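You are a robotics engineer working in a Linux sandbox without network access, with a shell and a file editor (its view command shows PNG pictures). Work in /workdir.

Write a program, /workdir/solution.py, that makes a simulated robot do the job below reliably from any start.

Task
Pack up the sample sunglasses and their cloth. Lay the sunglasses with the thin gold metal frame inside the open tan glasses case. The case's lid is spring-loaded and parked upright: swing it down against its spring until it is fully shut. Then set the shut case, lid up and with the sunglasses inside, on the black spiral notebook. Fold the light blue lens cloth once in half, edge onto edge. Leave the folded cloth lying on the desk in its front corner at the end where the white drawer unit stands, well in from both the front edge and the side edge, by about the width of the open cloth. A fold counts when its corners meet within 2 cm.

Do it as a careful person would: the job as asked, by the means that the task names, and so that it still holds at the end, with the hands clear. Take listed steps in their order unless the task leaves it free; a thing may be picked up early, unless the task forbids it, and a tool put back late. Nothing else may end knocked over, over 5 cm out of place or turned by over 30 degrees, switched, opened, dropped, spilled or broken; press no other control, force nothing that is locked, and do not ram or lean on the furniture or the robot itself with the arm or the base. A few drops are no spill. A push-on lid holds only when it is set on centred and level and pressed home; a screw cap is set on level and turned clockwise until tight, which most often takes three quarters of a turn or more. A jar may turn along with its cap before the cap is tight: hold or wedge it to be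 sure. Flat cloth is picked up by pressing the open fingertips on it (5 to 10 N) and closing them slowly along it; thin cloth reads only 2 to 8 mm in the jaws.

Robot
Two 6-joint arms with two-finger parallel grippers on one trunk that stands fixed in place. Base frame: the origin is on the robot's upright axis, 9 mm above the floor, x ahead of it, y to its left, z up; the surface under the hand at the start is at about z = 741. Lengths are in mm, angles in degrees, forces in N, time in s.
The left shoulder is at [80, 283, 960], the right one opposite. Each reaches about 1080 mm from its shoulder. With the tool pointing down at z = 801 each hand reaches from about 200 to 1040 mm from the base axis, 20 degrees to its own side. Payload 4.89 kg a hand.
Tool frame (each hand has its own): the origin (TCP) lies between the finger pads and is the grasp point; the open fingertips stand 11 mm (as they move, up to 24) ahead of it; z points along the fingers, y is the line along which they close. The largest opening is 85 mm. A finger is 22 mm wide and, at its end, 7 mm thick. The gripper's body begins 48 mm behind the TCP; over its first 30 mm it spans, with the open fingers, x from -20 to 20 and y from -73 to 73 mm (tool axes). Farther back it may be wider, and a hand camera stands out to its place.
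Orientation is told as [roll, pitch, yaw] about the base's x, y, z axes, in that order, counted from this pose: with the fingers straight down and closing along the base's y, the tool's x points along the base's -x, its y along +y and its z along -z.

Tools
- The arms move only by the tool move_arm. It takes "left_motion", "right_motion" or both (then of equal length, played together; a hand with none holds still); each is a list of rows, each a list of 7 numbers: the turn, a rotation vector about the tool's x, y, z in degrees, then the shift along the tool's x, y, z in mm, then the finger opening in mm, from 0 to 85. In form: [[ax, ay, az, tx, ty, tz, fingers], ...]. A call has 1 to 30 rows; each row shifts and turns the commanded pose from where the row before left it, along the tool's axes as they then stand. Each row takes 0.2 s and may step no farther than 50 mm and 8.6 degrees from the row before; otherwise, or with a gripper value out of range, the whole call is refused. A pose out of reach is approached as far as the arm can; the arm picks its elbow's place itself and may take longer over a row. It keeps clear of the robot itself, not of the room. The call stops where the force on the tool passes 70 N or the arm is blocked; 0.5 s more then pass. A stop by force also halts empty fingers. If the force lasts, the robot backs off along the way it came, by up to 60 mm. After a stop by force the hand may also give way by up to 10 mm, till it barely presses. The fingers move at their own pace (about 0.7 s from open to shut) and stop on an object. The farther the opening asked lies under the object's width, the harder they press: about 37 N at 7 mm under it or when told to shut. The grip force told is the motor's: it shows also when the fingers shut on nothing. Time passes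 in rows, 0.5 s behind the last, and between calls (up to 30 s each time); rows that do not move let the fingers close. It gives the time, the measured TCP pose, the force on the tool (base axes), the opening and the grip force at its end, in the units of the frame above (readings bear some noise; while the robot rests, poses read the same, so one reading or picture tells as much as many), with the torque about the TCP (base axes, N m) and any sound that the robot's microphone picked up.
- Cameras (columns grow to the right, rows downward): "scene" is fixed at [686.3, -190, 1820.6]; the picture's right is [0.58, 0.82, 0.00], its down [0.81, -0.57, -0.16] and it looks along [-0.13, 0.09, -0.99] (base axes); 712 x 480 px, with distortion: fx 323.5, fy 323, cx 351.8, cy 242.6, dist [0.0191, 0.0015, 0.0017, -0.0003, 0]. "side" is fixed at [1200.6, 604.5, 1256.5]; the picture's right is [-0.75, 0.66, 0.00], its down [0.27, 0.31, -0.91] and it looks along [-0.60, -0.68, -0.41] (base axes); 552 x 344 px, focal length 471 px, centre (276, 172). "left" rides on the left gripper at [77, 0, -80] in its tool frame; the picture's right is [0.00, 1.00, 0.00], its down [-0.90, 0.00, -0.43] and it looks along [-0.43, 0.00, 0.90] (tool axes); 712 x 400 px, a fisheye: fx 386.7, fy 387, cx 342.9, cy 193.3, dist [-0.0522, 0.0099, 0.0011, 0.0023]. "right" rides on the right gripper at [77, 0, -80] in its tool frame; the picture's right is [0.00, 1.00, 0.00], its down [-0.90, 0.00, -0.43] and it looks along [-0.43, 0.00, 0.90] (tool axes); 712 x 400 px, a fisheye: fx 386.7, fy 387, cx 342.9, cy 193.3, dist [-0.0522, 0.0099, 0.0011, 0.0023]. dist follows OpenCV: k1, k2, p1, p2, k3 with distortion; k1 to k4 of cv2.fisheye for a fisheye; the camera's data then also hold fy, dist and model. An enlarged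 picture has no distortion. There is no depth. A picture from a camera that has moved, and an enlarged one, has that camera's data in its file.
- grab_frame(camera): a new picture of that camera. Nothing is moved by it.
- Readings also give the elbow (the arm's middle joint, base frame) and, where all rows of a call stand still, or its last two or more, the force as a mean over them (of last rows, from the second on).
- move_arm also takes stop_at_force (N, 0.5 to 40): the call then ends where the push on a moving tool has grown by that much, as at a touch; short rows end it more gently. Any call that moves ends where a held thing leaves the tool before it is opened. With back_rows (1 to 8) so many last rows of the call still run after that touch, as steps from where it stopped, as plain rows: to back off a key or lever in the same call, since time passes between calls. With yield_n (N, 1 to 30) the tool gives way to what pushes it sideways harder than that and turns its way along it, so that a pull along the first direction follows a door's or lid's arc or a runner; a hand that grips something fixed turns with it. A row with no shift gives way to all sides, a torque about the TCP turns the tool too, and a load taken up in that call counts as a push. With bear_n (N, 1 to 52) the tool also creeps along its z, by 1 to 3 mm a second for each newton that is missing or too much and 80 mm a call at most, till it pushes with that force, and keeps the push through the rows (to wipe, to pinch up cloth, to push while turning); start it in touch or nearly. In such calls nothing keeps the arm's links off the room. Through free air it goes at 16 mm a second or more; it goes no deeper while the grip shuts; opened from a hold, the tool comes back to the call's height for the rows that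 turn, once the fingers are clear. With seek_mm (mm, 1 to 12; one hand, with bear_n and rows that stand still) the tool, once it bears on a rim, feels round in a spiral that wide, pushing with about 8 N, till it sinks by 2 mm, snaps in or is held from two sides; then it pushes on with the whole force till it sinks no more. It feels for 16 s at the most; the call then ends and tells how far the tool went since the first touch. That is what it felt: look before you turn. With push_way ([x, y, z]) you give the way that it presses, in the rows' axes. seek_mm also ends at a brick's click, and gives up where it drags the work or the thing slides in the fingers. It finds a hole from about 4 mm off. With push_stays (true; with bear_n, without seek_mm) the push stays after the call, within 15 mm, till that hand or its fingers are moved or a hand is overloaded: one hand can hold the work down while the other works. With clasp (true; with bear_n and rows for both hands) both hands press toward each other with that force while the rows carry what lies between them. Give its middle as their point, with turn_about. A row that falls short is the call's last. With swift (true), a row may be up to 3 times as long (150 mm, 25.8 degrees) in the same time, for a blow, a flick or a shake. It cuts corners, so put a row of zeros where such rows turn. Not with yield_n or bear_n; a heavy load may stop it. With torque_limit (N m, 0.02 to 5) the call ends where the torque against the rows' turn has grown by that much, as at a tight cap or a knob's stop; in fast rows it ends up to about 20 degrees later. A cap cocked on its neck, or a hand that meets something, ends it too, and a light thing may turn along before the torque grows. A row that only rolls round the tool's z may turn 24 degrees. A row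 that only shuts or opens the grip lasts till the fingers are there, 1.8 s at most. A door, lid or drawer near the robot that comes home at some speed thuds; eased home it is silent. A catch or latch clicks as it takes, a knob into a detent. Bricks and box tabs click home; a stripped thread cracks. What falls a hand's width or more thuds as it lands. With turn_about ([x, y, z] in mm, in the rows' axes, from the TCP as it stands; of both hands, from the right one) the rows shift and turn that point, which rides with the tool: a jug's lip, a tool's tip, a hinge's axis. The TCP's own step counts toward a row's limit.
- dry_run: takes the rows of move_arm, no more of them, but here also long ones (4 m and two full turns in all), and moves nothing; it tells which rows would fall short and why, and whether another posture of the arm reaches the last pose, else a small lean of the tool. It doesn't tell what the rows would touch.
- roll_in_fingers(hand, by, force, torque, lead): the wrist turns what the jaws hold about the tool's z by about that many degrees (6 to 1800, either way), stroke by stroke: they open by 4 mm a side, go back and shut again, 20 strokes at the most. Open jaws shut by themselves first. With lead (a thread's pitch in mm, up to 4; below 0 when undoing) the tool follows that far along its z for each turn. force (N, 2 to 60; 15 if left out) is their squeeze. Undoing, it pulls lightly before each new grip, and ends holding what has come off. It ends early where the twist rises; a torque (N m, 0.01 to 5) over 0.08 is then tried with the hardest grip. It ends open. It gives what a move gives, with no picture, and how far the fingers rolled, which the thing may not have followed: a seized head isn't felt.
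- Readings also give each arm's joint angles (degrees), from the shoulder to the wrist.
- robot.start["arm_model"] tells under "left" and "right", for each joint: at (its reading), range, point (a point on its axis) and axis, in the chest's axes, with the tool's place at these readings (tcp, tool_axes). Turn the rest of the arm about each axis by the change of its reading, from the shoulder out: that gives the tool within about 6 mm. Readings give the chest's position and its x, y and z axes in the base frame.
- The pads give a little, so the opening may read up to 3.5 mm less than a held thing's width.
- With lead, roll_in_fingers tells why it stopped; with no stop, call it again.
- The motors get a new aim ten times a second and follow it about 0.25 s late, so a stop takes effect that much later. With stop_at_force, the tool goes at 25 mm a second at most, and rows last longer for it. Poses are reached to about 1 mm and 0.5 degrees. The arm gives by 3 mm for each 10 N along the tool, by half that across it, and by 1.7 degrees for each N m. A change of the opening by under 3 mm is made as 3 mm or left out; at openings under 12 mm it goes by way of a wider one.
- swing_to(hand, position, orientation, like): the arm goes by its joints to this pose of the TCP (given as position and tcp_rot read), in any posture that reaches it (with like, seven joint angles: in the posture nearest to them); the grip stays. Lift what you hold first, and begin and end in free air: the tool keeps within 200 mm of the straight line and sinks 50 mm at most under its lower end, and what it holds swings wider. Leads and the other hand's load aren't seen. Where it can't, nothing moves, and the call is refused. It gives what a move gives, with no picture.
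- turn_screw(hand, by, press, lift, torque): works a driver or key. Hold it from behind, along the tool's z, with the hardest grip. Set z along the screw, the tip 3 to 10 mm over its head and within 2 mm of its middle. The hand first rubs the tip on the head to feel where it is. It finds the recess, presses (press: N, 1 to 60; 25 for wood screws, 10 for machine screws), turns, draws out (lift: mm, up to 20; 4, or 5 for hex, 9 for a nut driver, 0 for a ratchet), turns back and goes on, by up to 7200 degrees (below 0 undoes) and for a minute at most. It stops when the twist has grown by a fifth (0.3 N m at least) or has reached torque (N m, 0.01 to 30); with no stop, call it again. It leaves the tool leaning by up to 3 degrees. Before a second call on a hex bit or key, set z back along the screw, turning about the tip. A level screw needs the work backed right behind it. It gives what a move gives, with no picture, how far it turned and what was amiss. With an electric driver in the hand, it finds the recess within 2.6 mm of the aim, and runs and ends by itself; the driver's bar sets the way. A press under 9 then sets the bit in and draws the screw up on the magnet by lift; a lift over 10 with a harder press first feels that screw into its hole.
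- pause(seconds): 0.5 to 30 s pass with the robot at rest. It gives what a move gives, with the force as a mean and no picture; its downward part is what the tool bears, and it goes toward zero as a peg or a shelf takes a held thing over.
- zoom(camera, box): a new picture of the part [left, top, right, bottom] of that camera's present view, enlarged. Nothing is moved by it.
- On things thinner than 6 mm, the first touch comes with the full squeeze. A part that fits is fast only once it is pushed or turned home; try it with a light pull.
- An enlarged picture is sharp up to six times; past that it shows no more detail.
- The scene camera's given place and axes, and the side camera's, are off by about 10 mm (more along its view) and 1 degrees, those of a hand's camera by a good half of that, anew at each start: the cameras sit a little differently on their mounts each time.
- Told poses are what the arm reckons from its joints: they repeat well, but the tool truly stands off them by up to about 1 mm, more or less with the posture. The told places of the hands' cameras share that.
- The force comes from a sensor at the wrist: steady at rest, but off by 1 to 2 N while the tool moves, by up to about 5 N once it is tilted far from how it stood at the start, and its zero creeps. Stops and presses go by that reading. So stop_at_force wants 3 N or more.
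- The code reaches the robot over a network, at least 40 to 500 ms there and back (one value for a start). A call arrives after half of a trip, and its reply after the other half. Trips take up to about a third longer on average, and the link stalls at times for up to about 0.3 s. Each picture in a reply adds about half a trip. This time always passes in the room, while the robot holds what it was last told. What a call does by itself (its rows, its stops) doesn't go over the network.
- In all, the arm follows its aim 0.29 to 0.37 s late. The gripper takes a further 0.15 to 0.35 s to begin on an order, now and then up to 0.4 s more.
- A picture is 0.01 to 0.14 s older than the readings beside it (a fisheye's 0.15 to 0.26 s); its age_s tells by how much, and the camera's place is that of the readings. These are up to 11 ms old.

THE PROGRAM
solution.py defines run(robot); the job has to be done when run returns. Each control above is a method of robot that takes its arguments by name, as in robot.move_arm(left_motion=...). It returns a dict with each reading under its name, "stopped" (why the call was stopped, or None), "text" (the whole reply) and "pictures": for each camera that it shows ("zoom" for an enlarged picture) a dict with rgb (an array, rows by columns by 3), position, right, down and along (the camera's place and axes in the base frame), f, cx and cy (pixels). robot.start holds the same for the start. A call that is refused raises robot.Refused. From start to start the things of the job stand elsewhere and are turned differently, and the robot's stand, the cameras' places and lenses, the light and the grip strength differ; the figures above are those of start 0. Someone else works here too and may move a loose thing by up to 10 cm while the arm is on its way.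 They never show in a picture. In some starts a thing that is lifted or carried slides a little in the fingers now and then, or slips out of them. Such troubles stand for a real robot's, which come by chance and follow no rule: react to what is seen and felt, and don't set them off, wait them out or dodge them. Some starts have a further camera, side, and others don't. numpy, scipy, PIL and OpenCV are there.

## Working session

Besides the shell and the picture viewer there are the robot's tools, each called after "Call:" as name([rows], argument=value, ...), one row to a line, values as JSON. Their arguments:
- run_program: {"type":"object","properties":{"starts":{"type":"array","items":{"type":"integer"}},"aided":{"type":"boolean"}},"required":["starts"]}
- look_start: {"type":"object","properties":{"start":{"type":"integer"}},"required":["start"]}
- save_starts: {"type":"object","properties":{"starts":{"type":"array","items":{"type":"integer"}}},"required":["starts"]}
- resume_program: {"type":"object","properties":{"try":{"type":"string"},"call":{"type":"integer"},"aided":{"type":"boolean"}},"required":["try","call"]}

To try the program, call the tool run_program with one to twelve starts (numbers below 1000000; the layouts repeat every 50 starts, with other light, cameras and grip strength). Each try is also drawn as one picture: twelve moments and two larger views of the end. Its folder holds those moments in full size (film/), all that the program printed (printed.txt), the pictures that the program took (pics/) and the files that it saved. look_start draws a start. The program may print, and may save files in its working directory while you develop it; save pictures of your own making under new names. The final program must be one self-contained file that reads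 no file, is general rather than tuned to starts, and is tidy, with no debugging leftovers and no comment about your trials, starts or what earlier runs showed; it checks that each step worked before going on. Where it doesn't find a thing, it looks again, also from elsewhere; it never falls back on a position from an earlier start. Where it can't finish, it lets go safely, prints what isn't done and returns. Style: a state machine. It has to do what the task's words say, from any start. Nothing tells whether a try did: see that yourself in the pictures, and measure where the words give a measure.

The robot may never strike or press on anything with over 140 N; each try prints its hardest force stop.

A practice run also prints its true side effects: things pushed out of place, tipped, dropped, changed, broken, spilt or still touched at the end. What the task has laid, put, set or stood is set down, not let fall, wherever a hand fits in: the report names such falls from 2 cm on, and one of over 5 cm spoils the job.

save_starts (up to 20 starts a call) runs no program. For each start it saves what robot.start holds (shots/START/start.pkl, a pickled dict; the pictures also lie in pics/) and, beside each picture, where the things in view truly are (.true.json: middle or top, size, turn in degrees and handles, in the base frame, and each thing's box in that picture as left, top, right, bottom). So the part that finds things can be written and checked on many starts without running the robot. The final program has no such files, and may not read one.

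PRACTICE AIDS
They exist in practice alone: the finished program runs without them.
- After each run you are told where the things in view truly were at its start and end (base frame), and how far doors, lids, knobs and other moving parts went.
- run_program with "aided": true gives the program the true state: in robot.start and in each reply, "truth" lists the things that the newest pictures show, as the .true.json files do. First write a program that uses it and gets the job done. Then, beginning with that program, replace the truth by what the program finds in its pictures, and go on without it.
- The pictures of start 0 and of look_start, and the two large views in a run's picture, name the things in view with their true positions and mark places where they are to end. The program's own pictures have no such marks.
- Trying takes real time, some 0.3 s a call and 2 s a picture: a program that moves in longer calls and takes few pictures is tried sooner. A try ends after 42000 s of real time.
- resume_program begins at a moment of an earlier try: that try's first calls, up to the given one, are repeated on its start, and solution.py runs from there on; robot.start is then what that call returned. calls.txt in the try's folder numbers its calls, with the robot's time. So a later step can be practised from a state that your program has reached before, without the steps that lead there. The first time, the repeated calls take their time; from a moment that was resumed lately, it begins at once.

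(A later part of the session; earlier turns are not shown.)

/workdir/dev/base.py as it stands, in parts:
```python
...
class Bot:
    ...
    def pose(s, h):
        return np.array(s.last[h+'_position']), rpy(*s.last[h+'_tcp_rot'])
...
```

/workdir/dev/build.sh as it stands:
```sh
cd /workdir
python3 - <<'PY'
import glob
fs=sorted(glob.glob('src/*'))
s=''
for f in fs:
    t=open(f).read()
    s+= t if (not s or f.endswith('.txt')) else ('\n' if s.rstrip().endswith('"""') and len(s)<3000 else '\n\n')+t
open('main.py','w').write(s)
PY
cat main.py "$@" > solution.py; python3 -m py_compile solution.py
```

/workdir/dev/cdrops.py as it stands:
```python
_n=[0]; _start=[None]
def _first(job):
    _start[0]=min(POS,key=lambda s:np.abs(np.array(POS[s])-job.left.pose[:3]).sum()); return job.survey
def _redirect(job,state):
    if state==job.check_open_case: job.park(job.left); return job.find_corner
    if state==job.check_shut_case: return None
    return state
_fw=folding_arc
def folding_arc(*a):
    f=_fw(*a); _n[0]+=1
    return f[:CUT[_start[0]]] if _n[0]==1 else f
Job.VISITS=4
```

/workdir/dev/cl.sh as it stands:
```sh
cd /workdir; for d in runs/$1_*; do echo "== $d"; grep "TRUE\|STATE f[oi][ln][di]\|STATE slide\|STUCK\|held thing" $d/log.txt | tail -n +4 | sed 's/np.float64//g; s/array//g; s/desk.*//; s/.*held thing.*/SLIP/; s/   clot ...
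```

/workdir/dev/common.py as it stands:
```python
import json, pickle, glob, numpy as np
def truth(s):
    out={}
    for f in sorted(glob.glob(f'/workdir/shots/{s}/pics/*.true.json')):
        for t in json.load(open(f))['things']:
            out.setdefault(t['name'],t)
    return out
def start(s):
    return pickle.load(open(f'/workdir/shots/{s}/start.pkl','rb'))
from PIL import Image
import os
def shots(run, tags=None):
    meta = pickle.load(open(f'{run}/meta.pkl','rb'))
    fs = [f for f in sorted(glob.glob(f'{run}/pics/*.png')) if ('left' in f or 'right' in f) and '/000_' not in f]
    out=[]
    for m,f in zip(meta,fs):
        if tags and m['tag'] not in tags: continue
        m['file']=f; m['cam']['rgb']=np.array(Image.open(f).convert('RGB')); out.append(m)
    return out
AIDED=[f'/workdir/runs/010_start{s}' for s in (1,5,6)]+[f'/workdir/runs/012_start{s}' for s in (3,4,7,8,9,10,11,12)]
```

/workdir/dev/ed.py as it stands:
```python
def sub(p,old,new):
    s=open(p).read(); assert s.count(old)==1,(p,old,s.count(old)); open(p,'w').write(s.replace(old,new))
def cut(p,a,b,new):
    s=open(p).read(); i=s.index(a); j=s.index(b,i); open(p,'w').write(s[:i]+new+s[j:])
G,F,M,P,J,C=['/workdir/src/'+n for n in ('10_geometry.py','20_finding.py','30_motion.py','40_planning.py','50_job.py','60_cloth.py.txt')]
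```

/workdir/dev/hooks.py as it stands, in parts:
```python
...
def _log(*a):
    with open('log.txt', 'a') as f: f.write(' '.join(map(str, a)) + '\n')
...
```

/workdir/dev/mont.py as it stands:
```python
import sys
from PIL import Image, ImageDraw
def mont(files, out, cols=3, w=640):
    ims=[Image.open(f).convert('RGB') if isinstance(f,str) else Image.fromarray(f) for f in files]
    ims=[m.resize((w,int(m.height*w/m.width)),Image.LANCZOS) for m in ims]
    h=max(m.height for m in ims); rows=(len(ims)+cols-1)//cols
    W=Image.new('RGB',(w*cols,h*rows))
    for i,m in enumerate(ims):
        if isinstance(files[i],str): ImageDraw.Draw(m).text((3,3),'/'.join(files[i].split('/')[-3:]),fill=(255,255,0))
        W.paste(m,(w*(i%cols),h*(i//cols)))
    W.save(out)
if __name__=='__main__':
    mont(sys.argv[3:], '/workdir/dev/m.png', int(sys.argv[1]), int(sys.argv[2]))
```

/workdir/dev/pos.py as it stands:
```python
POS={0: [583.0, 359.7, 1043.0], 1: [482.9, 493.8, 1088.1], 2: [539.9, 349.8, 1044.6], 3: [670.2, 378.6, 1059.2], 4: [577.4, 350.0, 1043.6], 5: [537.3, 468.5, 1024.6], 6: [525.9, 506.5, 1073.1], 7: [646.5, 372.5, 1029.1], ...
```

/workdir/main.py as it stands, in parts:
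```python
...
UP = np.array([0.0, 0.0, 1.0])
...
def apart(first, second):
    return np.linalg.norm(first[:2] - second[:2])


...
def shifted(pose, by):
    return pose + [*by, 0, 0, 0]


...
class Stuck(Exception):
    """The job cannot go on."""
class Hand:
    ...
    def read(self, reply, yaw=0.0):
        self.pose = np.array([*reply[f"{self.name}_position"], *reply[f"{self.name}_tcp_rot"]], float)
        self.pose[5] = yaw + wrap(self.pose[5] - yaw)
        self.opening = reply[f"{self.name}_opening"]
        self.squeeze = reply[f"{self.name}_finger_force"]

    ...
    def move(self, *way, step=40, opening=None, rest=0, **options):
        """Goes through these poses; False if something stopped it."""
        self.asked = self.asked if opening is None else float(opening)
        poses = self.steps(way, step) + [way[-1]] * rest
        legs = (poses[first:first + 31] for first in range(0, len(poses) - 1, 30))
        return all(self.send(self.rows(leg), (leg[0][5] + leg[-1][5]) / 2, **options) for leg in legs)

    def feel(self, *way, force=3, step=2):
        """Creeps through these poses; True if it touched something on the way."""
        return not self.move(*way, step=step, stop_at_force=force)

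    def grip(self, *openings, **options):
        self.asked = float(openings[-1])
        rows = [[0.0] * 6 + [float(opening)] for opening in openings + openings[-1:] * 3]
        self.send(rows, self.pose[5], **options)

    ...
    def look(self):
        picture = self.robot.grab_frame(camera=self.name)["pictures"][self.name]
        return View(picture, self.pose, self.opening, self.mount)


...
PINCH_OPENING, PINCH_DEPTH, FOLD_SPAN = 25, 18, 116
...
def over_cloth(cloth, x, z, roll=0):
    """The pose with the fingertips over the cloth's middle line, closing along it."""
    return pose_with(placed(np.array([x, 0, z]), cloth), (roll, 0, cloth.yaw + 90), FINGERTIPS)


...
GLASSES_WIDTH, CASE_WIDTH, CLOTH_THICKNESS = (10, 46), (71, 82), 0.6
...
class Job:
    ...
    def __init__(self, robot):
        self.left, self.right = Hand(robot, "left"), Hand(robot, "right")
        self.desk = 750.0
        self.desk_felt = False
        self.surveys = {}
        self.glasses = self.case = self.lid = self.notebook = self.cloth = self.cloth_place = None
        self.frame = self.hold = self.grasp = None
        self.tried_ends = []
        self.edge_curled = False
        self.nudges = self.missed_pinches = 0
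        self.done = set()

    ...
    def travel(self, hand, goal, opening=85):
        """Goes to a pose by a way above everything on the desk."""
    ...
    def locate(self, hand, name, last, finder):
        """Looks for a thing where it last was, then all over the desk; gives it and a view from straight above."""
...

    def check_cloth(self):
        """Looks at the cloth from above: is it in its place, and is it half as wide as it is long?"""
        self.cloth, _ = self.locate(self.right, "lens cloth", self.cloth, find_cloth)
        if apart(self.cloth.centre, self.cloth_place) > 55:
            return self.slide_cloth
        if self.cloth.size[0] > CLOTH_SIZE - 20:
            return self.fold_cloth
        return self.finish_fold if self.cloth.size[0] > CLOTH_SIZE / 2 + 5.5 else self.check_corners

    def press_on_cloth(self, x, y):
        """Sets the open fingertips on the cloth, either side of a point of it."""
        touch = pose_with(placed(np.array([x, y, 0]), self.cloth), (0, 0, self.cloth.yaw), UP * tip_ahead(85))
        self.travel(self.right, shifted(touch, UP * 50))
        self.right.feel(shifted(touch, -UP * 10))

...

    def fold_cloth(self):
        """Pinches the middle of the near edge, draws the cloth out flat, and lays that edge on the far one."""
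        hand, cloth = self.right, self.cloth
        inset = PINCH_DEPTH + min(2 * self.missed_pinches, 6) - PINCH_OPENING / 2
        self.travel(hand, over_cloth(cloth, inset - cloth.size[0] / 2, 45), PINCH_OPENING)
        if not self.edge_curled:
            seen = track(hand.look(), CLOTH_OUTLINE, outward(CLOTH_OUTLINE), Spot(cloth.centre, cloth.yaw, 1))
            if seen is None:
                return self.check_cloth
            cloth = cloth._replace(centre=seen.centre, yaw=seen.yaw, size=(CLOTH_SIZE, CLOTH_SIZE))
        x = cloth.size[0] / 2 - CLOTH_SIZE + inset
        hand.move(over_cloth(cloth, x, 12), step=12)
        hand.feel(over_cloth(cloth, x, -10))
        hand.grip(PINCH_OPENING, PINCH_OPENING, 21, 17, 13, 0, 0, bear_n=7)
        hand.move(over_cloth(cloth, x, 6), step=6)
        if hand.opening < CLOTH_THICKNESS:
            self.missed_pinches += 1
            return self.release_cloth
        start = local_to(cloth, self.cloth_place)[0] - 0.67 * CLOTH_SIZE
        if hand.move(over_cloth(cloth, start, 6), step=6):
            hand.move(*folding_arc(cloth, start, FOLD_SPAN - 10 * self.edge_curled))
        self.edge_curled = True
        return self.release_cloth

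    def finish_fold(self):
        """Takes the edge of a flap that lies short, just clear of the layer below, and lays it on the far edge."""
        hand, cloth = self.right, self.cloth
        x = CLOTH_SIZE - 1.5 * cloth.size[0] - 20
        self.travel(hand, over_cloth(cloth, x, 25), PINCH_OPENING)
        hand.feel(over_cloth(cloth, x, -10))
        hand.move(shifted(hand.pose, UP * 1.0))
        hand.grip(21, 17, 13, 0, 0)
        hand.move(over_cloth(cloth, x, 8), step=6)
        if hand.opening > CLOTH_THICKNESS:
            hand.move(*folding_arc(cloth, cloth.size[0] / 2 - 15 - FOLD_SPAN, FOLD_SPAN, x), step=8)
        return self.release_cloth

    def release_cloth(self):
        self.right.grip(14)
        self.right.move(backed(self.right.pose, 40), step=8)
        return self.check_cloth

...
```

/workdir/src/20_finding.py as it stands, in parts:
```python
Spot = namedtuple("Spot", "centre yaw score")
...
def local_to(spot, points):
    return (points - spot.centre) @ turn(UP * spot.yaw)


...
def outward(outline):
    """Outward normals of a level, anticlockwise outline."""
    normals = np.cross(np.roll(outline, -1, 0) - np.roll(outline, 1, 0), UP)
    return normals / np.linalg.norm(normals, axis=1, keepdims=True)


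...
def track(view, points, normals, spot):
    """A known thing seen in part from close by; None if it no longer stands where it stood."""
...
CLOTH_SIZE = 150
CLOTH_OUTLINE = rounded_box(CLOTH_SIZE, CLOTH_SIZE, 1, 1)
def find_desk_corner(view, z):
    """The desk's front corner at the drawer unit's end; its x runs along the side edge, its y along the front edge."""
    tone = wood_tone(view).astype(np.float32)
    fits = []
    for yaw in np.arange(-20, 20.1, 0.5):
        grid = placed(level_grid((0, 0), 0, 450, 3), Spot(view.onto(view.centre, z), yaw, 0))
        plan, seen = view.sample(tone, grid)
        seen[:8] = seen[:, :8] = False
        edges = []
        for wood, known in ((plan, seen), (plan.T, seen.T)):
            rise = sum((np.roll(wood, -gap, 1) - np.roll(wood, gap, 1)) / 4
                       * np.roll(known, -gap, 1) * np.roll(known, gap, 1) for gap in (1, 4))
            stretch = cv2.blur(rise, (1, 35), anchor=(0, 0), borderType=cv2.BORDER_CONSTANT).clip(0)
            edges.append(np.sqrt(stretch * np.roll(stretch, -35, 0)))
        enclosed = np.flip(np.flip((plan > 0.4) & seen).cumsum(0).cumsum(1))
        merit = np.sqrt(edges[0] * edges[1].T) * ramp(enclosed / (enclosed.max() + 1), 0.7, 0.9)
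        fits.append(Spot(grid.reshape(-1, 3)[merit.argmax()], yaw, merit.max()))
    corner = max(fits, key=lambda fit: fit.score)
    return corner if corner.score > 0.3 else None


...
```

```bash
cd /workdir && cat > dev/t17.py <<'E'
exec(open('/workdir/dev/lib.py').read())
fs=[]
for r,i in (('020_start24',24),('020_start24',25),('020_start24',26),('015_start25',25),('024_start32',25),('020_start18',27)):
    fs.append(shots('/workdir/runs/'+r)[i]['file'])
mont(fs,'/workdir/dev/m.png',3,500)
E
python3 dev/t17.py; grep -n "corner\|cloth (" runs/020_start24/log.txt runs/024_start32/log.txt runs/020_start18/log.txt| sed 's/np.float64//g; s/array//g' | cut -c1-220
```

```text
runs/020_start24/log.txt:136:STATE find_corner desk 755.9 100 
runs/020_start24/log.txt:139:   corner Spot(centre=([ 584.9, -635.2,  755.9]), yaw=(6.0), score=np.float32(278.75446)) (([ 14.1, 544.8,  -0.9]), 6.0)
runs/020_start24/log.txt:141:   cloth (([ 549. , -128.3,  755.9]), (-80.5), ([ 65.3, 149. ]), (0.76)) TRUE gaps [-147.  -27.    0.] [-147.  -27.    0.] top 0
runs/020_start24/log.txt:145:   cloth (([542.5, -86.9, 755.9]), (10.4), ([150.3, 150.5]), (0.97)) TRUE gaps [-147.  -27.    0.] [-147.  -27.    0.] top 0
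runs/020_start24/log.txt:148:   cloth (([542.4, -86.6, 755.9]), (10.6), ([150.3, 150.3]), (0.97)) TRUE gaps [-147.  -27.    0.] [-147.  -27.    0.] top 0
runs/024_start32/log.txt:155:STATE find_corner desk 745.1 100 
runs/024_start32/log.txt:158:   corner Spot(centre=([ 301.4, -330.4,  745.1]), yaw=(0.5), score=(0.6671963930130005)) (([186.2, 181.8,  -1.1]), 0.0)
runs/020_start18/log.txt:147:STATE find_corner desk 746.1 100 
runs/020_start18/log.txt:150:   corner Spot(centre=([ 309.2, -389.5,  746.1]), yaw=(2.0), score=np.float32(561.50757)) (([191.4, 185.9,  -1.1]), 2.0)
runs/020_start18/log.txt:152:   cloth (([ 494.5, -192.3,  746.1]), (5.7), ([148.9, 149.3]), (0.97)) TRUE gaps [-149.  -15.    0.] [-149.  -15.   -1.] top 1
runs/020_start18/log.txt:156:   cloth (([ 495.3, -192.7,  746.1]), (5.9), ([150.2, 150.5]), (0.97)) TRUE gaps [-149.  -15.    0.] [-149.  -15.   -1.] top 1
runs/020_start18/log.txt:176:   cloth (([ 484.2, -195.3,  746.1]), (6.7), ([ 75.1, 151.6]), (0.95)) TRUE gaps [ 0. -3.  1.] [-6.  4. 19.] top 20
runs/020_start18/log.txt:177:STATE check_corners desk 746.1 100 
runs/020_start18/log.txt:180:   cloth (([ 492.8, -195.4,  746.1]), (7.2), ([ 91.7, 155.8]), (0.78)) TRUE gaps [ 0. -3.  1.] [-6.  4. 19.] top 20
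runs/020_start18/log.txt:187:   cloth (([ 483.9, -195.1,  746.1]), (6.9), ([ 75.1, 150.9]), (0.95)) TRUE gaps [ 1. -4.  1.] [-1.  2.  8.] top 9
runs/020_start18/log.txt:188:STATE check_corners desk 746.1 100 
runs/020_start18/log.txt:191:   cloth (([ 488.1, -194.4,  746.1]), (7.3), ([ 82.6, 153.3]), (0.86)) TRUE gaps [ 1. -4.  1.] [-1.  2.  8.] top 9
runs/020_start18/log.txt:203:END 219.4 {'survey': 1, 'check_open_case': 2, 'take_glasses': 1, 'lay_glasses': 1, 'free_left_hand': 1, 'shut_lid': 1, 'check_shut_case': 3, 'take_case': 1, 'set_case': 1, 'release_case': 1, 
```

View /workdir/dev/m.png

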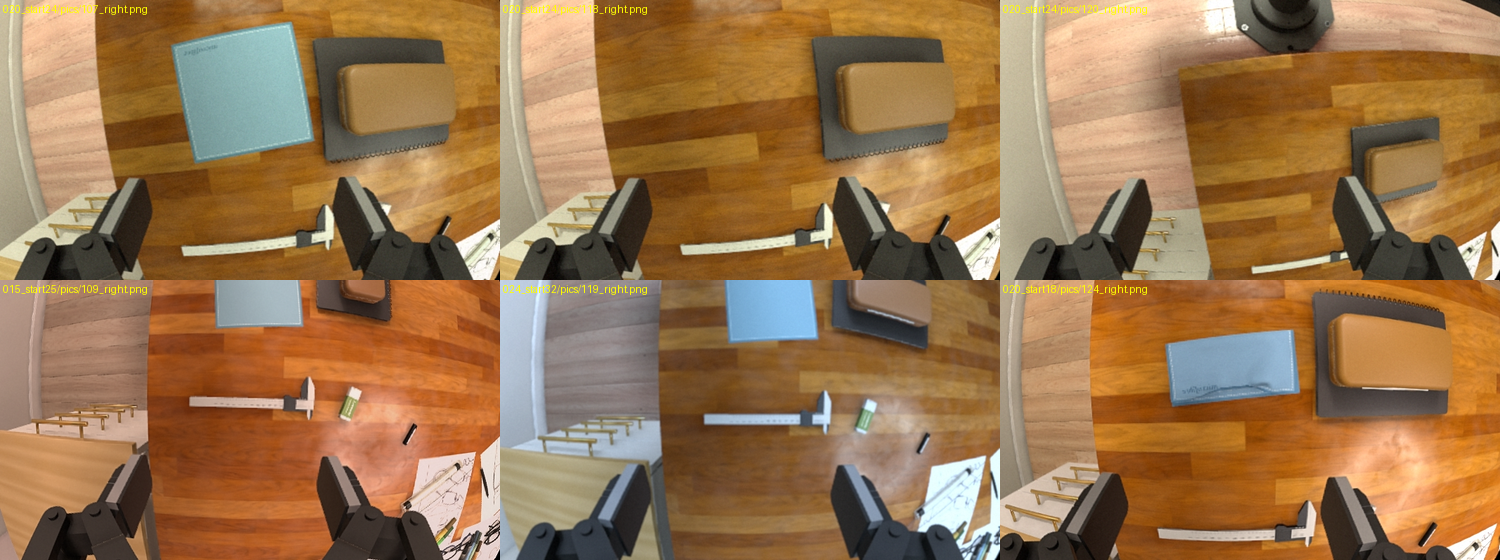

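```bash
cd /workdir && python3 - <<'E'
exec(open('dev/ed.py').read())
s=open(P).read(); i=s.index('def folding_arc')
open(P,'w').write(s[:i]+'''def folding_arc(cloth, start, span):
    """The arc on which a pinched edge is laid over."""
    return [over_cloth(cloth, start + span * (1 - np.cos(angle)) / 2, 1 + 55 * np.sin(angle) + 3.8 * angle,
                       min(45, 17.2 * angle)) for angle in np.linspace(0.2, np.pi, 22)]
''')
cut(C,"    def finish_fold","    def release_cloth",'''    def finish_fold(self):
        """Takes the upper layer's edge, just clear of the lower layer, and moves it by what the fold is off."""
        hand, cloth = self.right, self.cloth
        x = cloth.size[0] / 2 - max(self.fold_gap, 0) - PINCH_DEPTH
        self.travel(hand, over_cloth(cloth, x, 25), PINCH_OPENING)
        hand.feel(over_cloth(cloth, x, -10))
        hand.move(shifted(hand.pose, UP))
        hand.grip(17, 0)
        hand.move(over_cloth(cloth, x, 8), step=6)
        if hand.opening > CLOTH_THICKNESS:
            hand.move(*folding_arc(cloth, x, self.fold_gap + 5))
        return self.release_cloth

''')
cut(C,"    def check_cloth","    def press_on_cloth",'''    def check_cloth(self):
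        """Looks at the cloth from above: is it in its place, and does its one edge lie on the other?"""
        self.cloth, view = self.locate(self.right, "lens cloth", self.cloth, find_cloth)
        if apart(self.cloth.centre, self.cloth_place) > 55:
            return self.slide_cloth
        if self.cloth.size[0] > CLOTH_SIZE - 20:
            return self.fold_cloth
        if self.cloth.size[0] < CLOTH_SIZE / 2 - 8 or len(self.cloth.points) < 0.78 * self.cloth.size.prod():
            raise Stuck("the cloth is rumpled")
        self.fold_gap = fold_gap(view, self.cloth)
        return self.finish_fold if abs(self.fold_gap) > 14 else self.check_corners

''')
sub(J,"self.nudges = self.missed_pinches = 0","self.nudges = self.missed_pinches = self.fold_gap = 0")
sub(F,"corner.score > 0.3 ","corner.score > 0.45 ")
E
cat >> dev/hooks.py <<'E'
_fgap = fold_gap
def fold_gap(*a):
    g = _fgap(*a); _log('   TRUE? est gap %.0f' % g); return g
E
echo "CUT=dict(zip([2,3,4,5,6,7],[10,14,9,12,11,13]))" > dev/d2.py; sed -i 's/Job.VISITS=4/Job.VISITS=6/' dev/cdrops.py; bash dev/build.sh dev/hooks.py dev/pos.py dev/cdrops.py dev/d2.py
```

```text
(no output)
```

Call:
run_program(starts=[3,5,6,7], aided=true)

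```text
start 3: the program ran to its end; ended at 182 s after 77 calls; force stops 0; side effects: none; picture: runs/034_start3/film.png
truly, at the start (base frame, mm): gold sunglasses middle [347.0, 315.0, 770.0], turned -122.0 degrees; tan case top [541.0, 215.0, 756.0], turned -141.0 degrees; tan case lid middle [580.0, 168.0, 812.0], turned to 100.0 degrees (shut 0.0, open 100.0); tan glasses case middle [541.0, 215.0, 765.0], turned -141.0 degrees; notebook middle [452.0, -24.0, 760.0], turned 74.0 degrees; lens cloth middle [446.0, -207.0, 754.0], its own corners [[374.0, -129.0, 754.0], [369.0, -279.0, 754.0], [519.0, -285.0, 754.0], [524.0, -135.0, 754.0]], 100% lying open; desk right corner top [446.0, -212.0, 754.0], turned -96.0 degrees; caliper middle [639.0, -231.0, 756.0], turned -96.0 degrees; caliper slide middle [648.0, -164.0, 757.0], slid to 0.0 (shut 0.0, open 150.0); eraser middle [663.0, -59.0, 760.0], turned -26.0 degrees; black felt pen middle [914.0, 411.0, 759.0], turned -55.0 degrees; ruler roller middle [864.0, 174.0, 763.0], turned to 0.1 degrees (shut 0.0, open 360.0); rolling ruler middle [883.0, 182.0, 764.0], turned -67.0 degrees; sunglasses sketch middle [912.0, 514.0, 754.0], its own corners [[743.0, 564.0, 754.0], [821.0, 363.0, 754.0], [1081.0, 464.0, 754.0], [1003.0, 666.0, 754.0]], 100% lying open; black felt pen cap middle [734.0, 82.0, 760.0], turned -126.0 degrees; gold sunglasses inner arm middle [363.0, 320.0, 761.0], turned to -0.0 degrees (shut 0.0, open 86.0)
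truly, at the end (base frame, mm): gold sunglasses middle [347.0, 315.0, 770.0], turned -122.0 degrees; tan case top [541.0, 215.0, 756.0], turned -141.0 degrees; tan case lid middle [580.0, 168.0, 812.0], turned to 100.0 degrees (shut 0.0, open 100.0); tan glasses case middle [541.0, 215.0, 765.0], turned -141.0 degrees; notebook middle [452.0, -24.0, 760.0], turned 74.0 degrees; lens cloth middle [439.0, -210.0, 757.0], its own corners [[458.0, -136.0, 754.0], [481.0, -272.0, 755.0], [493.0, -277.0, 754.0], [466.0, -129.0, 754.0]], 53% lying open; desk right corner top [446.0, -212.0, 754.0], turned -96.0 degrees; gold sunglasses inner arm middle [363.0, 320.0, 761.0], turned to -0.0 degrees (shut 0.0, open 86.0); gold sunglasses outer arm middle [352.0, 298.0, 756.0], turned to 1.2 degrees (shut 0.0, open 86.0); caliper middle [639.0, -231.0, 756.0], turned -96.0 degrees; caliper slide middle [648.0, -164.0, 757.0], slid to 0.0 (shut 0.0, open 150.0)
truly, parts that move: tan case lid turns from 0 (shut) to 100 (open) degrees: 100 at the start, 100 to 100 on the way, 100 at the end; caliper slide slides from 0 (shut) to 150 (open) mm: 0 at the start, 0 to 0 on the way, 0 at the end; ruler roller turns from 0 (shut) to 360 (open) degrees: 0.1 at the start, 0.1 to 0.1 on the way, 0.1 at the end; gold sunglasses inner arm turns from 0 (shut) to 86 (open) degrees: -0 at the start, -0 to -0 on the way, -0 at the end; gold sunglasses outer arm turns from 0 (shut) to 86 (open) degrees: 1.2 at the start, 1.2 to 1.2 on the way, 1.2 at the end

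start 5: the program ran to its end; ended at 205 s after 85 calls; force stops 0; side effects: none; picture: runs/034_start5/film.png
truly, at the start (base frame, mm): gold sunglasses middle [439.0, 495.0, 771.0], turned 161.0 degrees; tan case top [448.0, 345.0, 757.0], turned -130.0 degrees; tan case lid middle [495.0, 306.0, 813.0], turned to 100.0 degrees (shut 0.0, open 100.0); tan glasses case middle [448.0, 345.0, 765.0], turned -130.0 degrees; notebook middle [489.0, 83.0, 761.0], turned 83.0 degrees; lens cloth middle [480.0, -116.0, 755.0], its own corners [[395.0, -53.0, 755.0], [416.0, -201.0, 755.0], [565.0, -180.0, 755.0], [544.0, -32.0, 755.0]], 100% lying open; desk right corner top [480.0, -121.0, 754.0], turned -86.0 degrees; gold sunglasses inner arm middle [448.0, 480.0, 762.0], turned to -0.0 degrees (shut 0.0, open 86.0); gold sunglasses outer arm middle [424.0, 486.0, 757.0], turned to 1.2 degrees (shut 0.0, open 86.0); caliper slide middle [672.0, -39.0, 758.0], slid to 0.0 (shut 0.0, open 150.0); eraser middle [667.0, 67.0, 761.0], turned -16.0 degrees; caliper middle [674.0, -107.0, 757.0], turned -86.0 degrees; black felt pen cap middle [712.0, 219.0, 761.0], turned -116.0 degrees; black felt pen middle [832.0, 575.0, 760.0], turned -44.0 degrees; ruler roller middle [824.0, 332.0, 763.0], turned to 0.1 degrees (shut 0.0, open 360.0); rolling ruler middle [841.0, 343.0, 765.0], turned -56.0 degrees
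truly, at the end (base frame, mm): gold sunglasses middle [439.0, 495.0, 771.0], turned 161.0 degrees; tan case top [448.0, 345.0, 757.0], turned -130.0 degrees; tan case lid middle [495.0, 306.0, 813.0], turned to 100.0 degrees (shut 0.0, open 100.0); tan glasses case middle [448.0, 345.0, 765.0], turned -130.0 degrees; notebook middle [489.0, 83.0, 761.0], turned 83.0 degrees; lens cloth middle [526.0, -95.0, 757.0], its own corners [[504.0, -25.0, 755.0], [581.0, -132.0, 755.0], [609.0, -122.0, 755.0], [509.0, -10.0, 755.0]], 56% lying open; desk right corner top [480.0, -121.0, 754.0], turned -86.0 degrees; caliper slide middle [672.0, -39.0, 758.0], slid to 0.0 (shut 0.0, open 150.0); caliper middle [674.0, -107.0, 757.0], turned -86.0 degrees; eraser middle [667.0, 67.0, 761.0], turned -16.0 degrees; gold sunglasses inner arm middle [448.0, 480.0, 762.0], turned to -0.0 degrees (shut 0.0, open 86.0); gold sunglasses outer arm middle [424.0, 486.0, 757.0], turned to 1.2 degrees (shut 0.0, open 86.0); black felt pen cap middle [712.0, 219.0, 761.0], turned -116.0 degrees
truly, parts that move: tan case lid turns from 0 (shut) to 100 (open) degrees: 100 at the start, 100 to 100 on the way, 100 at the end; gold sunglasses inner arm turns from 0 (shut) to 86 (open) degrees: -0 at the start, -0 to -0 on the way, -0 at the end; gold sunglasses outer arm turns from 0 (shut) to 86 (open) degrees: 1.2 at the start, 1.2 to 1.2 on the way, 1.2 at the end; caliper slide slides from 0 (shut) to 150 (open) mm: 0 at the start, 0 to 0 on the way, 0 at the end; ruler roller turns from 0 (shut) to 360 (open) degrees: 0.1 at the start, 0.1 to 0.1 on the way, 0.1 at the end
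Stopped because no progress at 'check_cloth'. Not done: lay the sunglasses in the case; shut the lid; set the case on the notebook; fold the cloth and leave it in the desk's corner.

start 6: the program ran to its end; ended at 103 s after 46 calls; force stops 0; side effects: none; picture: runs/034_start6/film.png
truly, at the start (base frame, mm): gold sunglasses middle [396.0, 487.0, 758.0], turned -66.0 degrees; tan case top [507.0, 287.0, 744.0], turned -105.0 degrees; tan case lid middle [566.0, 272.0, 800.0], turned to 100.0 degrees (shut 0.0, open 100.0); tan glasses case middle [507.0, 287.0, 753.0], turned -105.0 degrees; notebook middle [528.0, 64.0, 748.0], turned 101.0 degrees; lens cloth middle [533.0, -161.0, 742.0], its own corners [[448.0, -97.0, 742.0], [469.0, -246.0, 742.0], [618.0, -224.0, 742.0], [596.0, -76.0, 742.0]], 100% lying open; desk right corner top [533.0, -166.0, 742.0], turned -86.0 degrees; eraser middle [720.0, 23.0, 748.0], turned -16.0 degrees; caliper slide middle [724.0, -83.0, 745.0], slid to 0.0 (shut 0.0, open 150.0); caliper middle [727.0, -151.0, 744.0], turned -86.0 degrees; gold sunglasses inner arm middle [401.0, 503.0, 749.0], turned to -0.0 degrees (shut 0.0, open 86.0); gold sunglasses outer arm middle [414.0, 481.0, 744.0], turned to 1.2 degrees (shut 0.0, open 86.0); black felt pen cap middle [765.0, 175.0, 748.0], turned -116.0 degrees
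truly, at the end (base frame, mm): gold sunglasses middle [396.0, 487.0, 758.0], turned -66.0 degrees; tan case top [507.0, 287.0, 744.0], turned -105.0 degrees; tan case lid middle [566.0, 272.0, 800.0], turned to 100.0 degrees (shut 0.0, open 100.0); tan glasses case middle [507.0, 287.0, 753.0], turned -105.0 degrees; notebook middle [528.0, 64.0, 748.0], turned 101.0 degrees; lens cloth middle [542.0, -162.0, 751.0], its own corners [[554.0, -92.0, 742.0], [567.0, -225.0, 743.0], [593.0, -232.0, 742.0], [575.0, -83.0, 742.0]], 51% lying open; desk right corner top [533.0, -166.0, 742.0], turned -86.0 degrees; gold sunglasses outer arm middle [414.0, 481.0, 744.0], turned to 1.2 degrees (shut 0.0, open 86.0); gold sunglasses inner arm middle [401.0, 503.0, 749.0], turned to -0.0 degrees (shut 0.0, open 86.0)
truly, parts that move: tan case lid turns from 0 (shut) to 100 (open) degrees: 100 at the start, 100 to 100 on the way, 100 at the end; caliper slide slides from 0 (shut) to 150 (open) mm: 0 at the start, 0 to 0 on the way, 0 at the end; gold sunglasses inner arm turns from 0 (shut) to 86 (open) degrees: -0 at the start, -0 to -0 on the way, -0 at the end; gold sunglasses outer arm turns from 0 (shut) to 86 (open) degrees: 1.2 at the start, 1.2 to 1.2 on the way, 1.2 at the end

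start 7: the program ran to its end; ended at 209 s after 85 calls; force stops 0; side effects: none; picture: runs/034_start7/film.png
truly, at the start (base frame, mm): gold sunglasses middle [453.0, 368.0, 758.0], turned -151.0 degrees; tan case top [559.0, 194.0, 744.0], turned -137.0 degrees; tan case lid middle [600.0, 149.0, 800.0], turned to 100.0 degrees (shut 0.0, open 100.0); tan glasses case middle [559.0, 194.0, 753.0], turned -137.0 degrees; notebook middle [409.0, -27.0, 748.0], turned 6.0 degrees; lens cloth middle [491.0, -234.0, 742.0], its own corners [[414.0, -161.0, 742.0], [419.0, -311.0, 742.0], [568.0, -307.0, 742.0], [564.0, -157.0, 742.0]], 100% lying open; desk right corner top [491.0, -239.0, 742.0], turned -92.0 degrees; caliper slide middle [690.0, -178.0, 745.0], slid to 0.0 (shut 0.0, open 150.0); caliper middle [685.0, -246.0, 744.0], turned -92.0 degrees; eraser middle [698.0, -72.0, 748.0], turned -22.0 degrees; gold sunglasses inner arm middle [470.0, 365.0, 749.0], turned to -0.0 degrees (shut 0.0, open 86.0); gold sunglasses outer arm middle [449.0, 350.0, 744.0], turned to 1.2 degrees (shut 0.0, open 86.0); black felt pen middle [918.0, 413.0, 747.0], turned -51.0 degrees; black felt pen cap middle [760.0, 74.0, 748.0], turned -122.0 degrees; sunglasses sketch middle [909.0, 516.0, 742.0], its own corners [[737.0, 555.0, 742.0], [829.0, 359.0, 742.0], [1082.0, 477.0, 742.0], [990.0, 673.0, 742.0]], 100% lying open; ruler roller middle [883.0, 173.0, 751.0], turned to 0.1 degrees (shut 0.0, open 360.0)
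truly, at the end (base frame, mm): gold sunglasses middle [453.0, 368.0, 758.0], turned -151.0 degrees; tan case top [559.0, 194.0, 744.0], turned -137.0 degrees; tan case lid middle [600.0, 149.0, 800.0], turned to 100.0 degrees (shut 0.0, open 100.0); tan glasses case middle [559.0, 194.0, 753.0], turned -137.0 degrees; notebook middle [409.0, -27.0, 748.0], turned 6.0 degrees; lens cloth middle [554.0, -222.0, 745.0], its own corners [[545.0, -150.0, 742.0], [599.0, -273.0, 747.0], [628.0, -274.0, 742.0], [572.0, -135.0, 742.0]], 59% lying open; desk right corner top [491.0, -239.0, 742.0], turned -92.0 degrees; caliper middle [685.0, -246.0, 744.0], turned -92.0 degrees; caliper slide middle [690.0, -178.0, 745.0], slid to 0.0 (shut 0.0, open 150.0); eraser middle [698.0, -72.0, 748.0], turned -22.0 degrees; gold sunglasses inner arm middle [470.0, 365.0, 749.0], turned to -0.0 degrees (shut 0.0, open 86.0); gold sunglasses outer arm middle [449.0, 350.0, 744.0], turned to 1.2 degrees (shut 0.0, open 86.0); black felt pen cap middle [760.0, 74.0, 748.0], turned -122.0 degrees
truly, parts that move: tan case lid turns from 0 (shut) to 100 (open) degrees: 100 at the start, 100 to 100 on the way, 100 at the end; caliper slide slides from 0 (shut) to 150 (open) mm: 0 at the start, 0 to 0 on the way, 0 at the end; gold sunglasses inner arm turns from 0 (shut) to 86 (open) degrees: -0 at the start, -0 to -0 on the way, -0 at the end; gold sunglasses outer arm turns from 0 (shut) to 86 (open) degrees: 1.2 at the start, 1.2 to 1.2 on the way, 1.2 at the end; ruler roller turns from 0 (shut) to 360 (open) degrees: 0.1 at the start, 0.1 to 0.1 on the way, 0.1 at the end
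Stopped because no progress at 'check_cloth'. Not done: lay the sunglasses in the case; shut the lid; set the case on the notebook; fold the cloth and leave it in the desk's corner.
```

```bash
cd /workdir && bash dev/cl.sh 034
```

```text
== runs/034_start3
STATE fold_cloth 
 (0.0), ([ 84., 155.]), (0.94)) TRUE gaps [-27.   2.   0.] [-19.   8.   0.] top 17
   TRUE? est gap 21
STATE finish_fold 
 (0.5), ([ 77.3, 154.1]), (0.95)) TRUE gaps [-21.  -1.   0.] [-14.   8.   1.] top 14
   TRUE? est gap 18
STATE finish_fold 
 (3.5), ([ 77.2, 154.6]), (0.94)) TRUE gaps [-18.  -4.   0.] [-16.   5.   1.] top 14
   TRUE? est gap 17
STATE finish_fold 
 (9.9), ([ 74.8, 154.6]), (0.94)) TRUE gaps [-9. -6.  0.] [-11.   5.   1.] top 14
STATE slide_cloth 
 (10.3), ([ 76.1, 153.9]), (0.95)) TRUE gaps [-8. -7.  0.] [-12.   5.   1.] top 15
 (10.3), ([ 75.1, 154.2]), (0.95)) TRUE gaps [-8. -7.  0.] [-12.   5.   1.] top 15
   TRUE? est gap 3
 (10.1), ([ 71.2, 157.7]), (0.93)) TRUE gaps [-8. -7.  0.] [-12.   5.   1.] top 15
== runs/034_start5
STATE fold_cloth 
 (7.7), ([106.7, 154.6]), (0.95)) TRUE gaps [-63. -13.   0.] [-68.  -7.   0.] top 13
   TRUE? est gap 66
STATE finish_fold 
 (12.1), ([ 79. , 159.5]), (0.92)) TRUE gaps [-26. -11.   0.] [-42.   2.   0.] top 25
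 (12.1), ([ 80.1, 159.3]), (0.92)) TRUE gaps [-26. -11.   0.] [-42.   2.   0.] top 25
   TRUE? est gap 26
STATE finish_fold 
 (23.7), ([ 80.4, 153.4]), (0.94)) TRUE gaps [-15. -13.   0.] [-50. -13.   4.] top 33
STATE slide_cloth 
 (24.0), ([ 81.4, 152.3]), (0.94)) TRUE gaps [-10. -13.   0.] [-31.  -2.   0.] top 16
 (24.0), ([ 80.4, 152.8]), (0.95)) TRUE gaps [-10. -13.   0.] [-31.  -2.   0.] top 16
   TRUE? est gap 18
STATE finish_fold 
 (33.7), ([ 80. , 152.4]), (0.95)) TRUE gaps [-10. -14.   0.] [-30.  -5.   0.] top 16
   TRUE? est gap 18
STATE finish_fold 
== runs/034_start6
STATE fold_cloth 
 (5.9), ([106. , 153.3]), (0.95)) TRUE gaps [-64. -10.   0.] [-67.  -4.   0.] top 14
   TRUE? est gap 66
STATE finish_fold 
 (6.4), ([ 72.7, 159. ]), (0.93)) TRUE gaps [-21.  -9.   0.] [-26.   7.   1.] top 29
   TRUE? est gap 0
 (6.0), ([ 67.4, 166.9]), (0.92)) TRUE gaps [-21.  -9.   0.] [-26.   7.   1.] top 29
== runs/034_start7
STATE fold_cloth 
 (0.0), ([100., 153.]), (0.97)) TRUE gaps [-54.  -2.   0.] [-54.   3.   0.] top 11
   TRUE? est gap 54
STATE finish_fold 
 (1.1), ([ 83. , 156.2]), (0.94)) TRUE gaps [-33.  -4.   0.] [-31.   5.   1.] top 20
 (1.5), ([ 84.3, 157.2]), (0.94)) TRUE gaps [-33.  -4.   0.] [-31.   5.   1.] top 20
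   TRUE? est gap 32
STATE finish_fold 
 (8.2), ([ 86.7, 155.6]), (0.94)) TRUE gaps [-31.  -9.   0.] [-33.   1.   1.] top 15
STATE slide_cloth 
 (8.1), ([ 88.7, 154.9]), (0.94)) TRUE gaps [-31.  -9.   0.] [-32.   2.   5.] top 15
 (8.1), ([ 87.4, 154.9]), (0.94)) TRUE gaps [-31.  -9.   0.] [-32.   2.   5.] top 15
   TRUE? est gap 28
STATE finish_fold 
 (15.3), ([ 85.8, 155.4]), (0.93)) TRUE gaps [-27. -13.   0.] [-32.   0.   5.] top 16
   TRUE? est gap 30
STATE finish_fold 
```

```bash
cd /workdir && python3 - <<'E'
exec(open('dev/ed.py').read())
s=open(P).read(); i=s.index('def folding_arc')
open(P,'w').write(s[:i]+'''def folding_arc(cloth, start, span, lean):
    """The arc on which a pinched edge is laid over, with the hand coming to lean that way."""
    return [over_cloth(cloth, start + span * (1 - np.cos(angle)) / 2, 1 + 55 * np.sin(angle) + 3.8 * angle,
                       lean * min(1, angle / 2.6)) for angle in np.linspace(0.2, np.pi, 22)]
''')
cut(C,"    def fold_cloth","    def release_cloth",'''    def pinch_cloth(self):
        """Pinches up the middle of the open cloth's near edge."""
        hand, cloth = self.right, self.cloth
        inset = PINCH_DEPTH + min(2 * self.missed_pinches, 6) - PINCH_OPENING / 2
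        self.travel(hand, over_cloth(cloth, inset - cloth.size[0] / 2, 45), PINCH_OPENING)
        if not self.edge_curled:
            seen = track(hand.look(), CLOTH_OUTLINE, outward(CLOTH_OUTLINE), Spot(cloth.centre, cloth.yaw, 1))
            if seen is None:
                return self.check_cloth
            self.cloth = cloth = cloth._replace(centre=seen.centre, yaw=seen.yaw, size=(CLOTH_SIZE, CLOTH_SIZE))
        x = cloth.size[0] / 2 - CLOTH_SIZE + inset
        hand.move(over_cloth(cloth, x, 12), step=12)
        hand.feel(over_cloth(cloth, x, -10))
        hand.grip(PINCH_OPENING, PINCH_OPENING, 21, 17, 13, 0, 0, bear_n=7)
        hand.move(over_cloth(cloth, x, 6), step=6)
        self.missed_pinches += hand.opening < CLOTH_THICKNESS
        return self.fold_cloth

    def reopen_cloth(self):
        """Takes the upper edge of a fold that is off, just clear of the lower layer, and lays it back."""
        hand, cloth = self.right, self.cloth
        x = cloth.size[0] / 2 - max(self.fold_gap, 0) - PINCH_DEPTH
        self.travel(hand, over_cloth(cloth, x, 25), PINCH_OPENING)
        hand.feel(over_cloth(cloth, x, -10))
        hand.move(shifted(hand.pose, UP))
        hand.grip(17, 0)
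        hand.move(over_cloth(cloth, x, 8), step=6)
        if hand.opening > CLOTH_THICKNESS:
            hand.move(*folding_arc(cloth, x, cloth.size[0] / 2 - CLOTH_SIZE - x, 0))
        return self.fold_cloth

    def fold_cloth(self):
        """Draws the pinched cloth out flat and lays the pinched edge on the far one."""
        hand, cloth = self.right, self.cloth
        start = min(local_to(cloth, self.cloth_place)[0] - 0.67 * CLOTH_SIZE, local_to(cloth, hand.pose[:3])[0] - 10)
        if hand.opening > CLOTH_THICKNESS:
            if hand.move(over_cloth(cloth, start, 6), step=6):
                hand.move(*folding_arc(cloth, start, FOLD_SPAN - 10 * self.edge_curled, 45))
            self.edge_curled = True
        return self.release_cloth

''')
sub(C,"""CLOTH_SIZE - 20:
            return self.fold_cloth""","""CLOTH_SIZE - 20:
            return self.pinch_cloth""")
sub(C,"self.finish_fold","self.reopen_cloth")
E
sed -i 's/STATE f\[oi\]\[ln\]\[di\]/STATE pinch\\|STATE reopen/; s/tail -n +4/tail -n +3/' dev/cl.sh; bash dev/build.sh dev/hooks.py dev/pos.py dev/cdrops.py dev/d2.py
```

```text
(no output)
```

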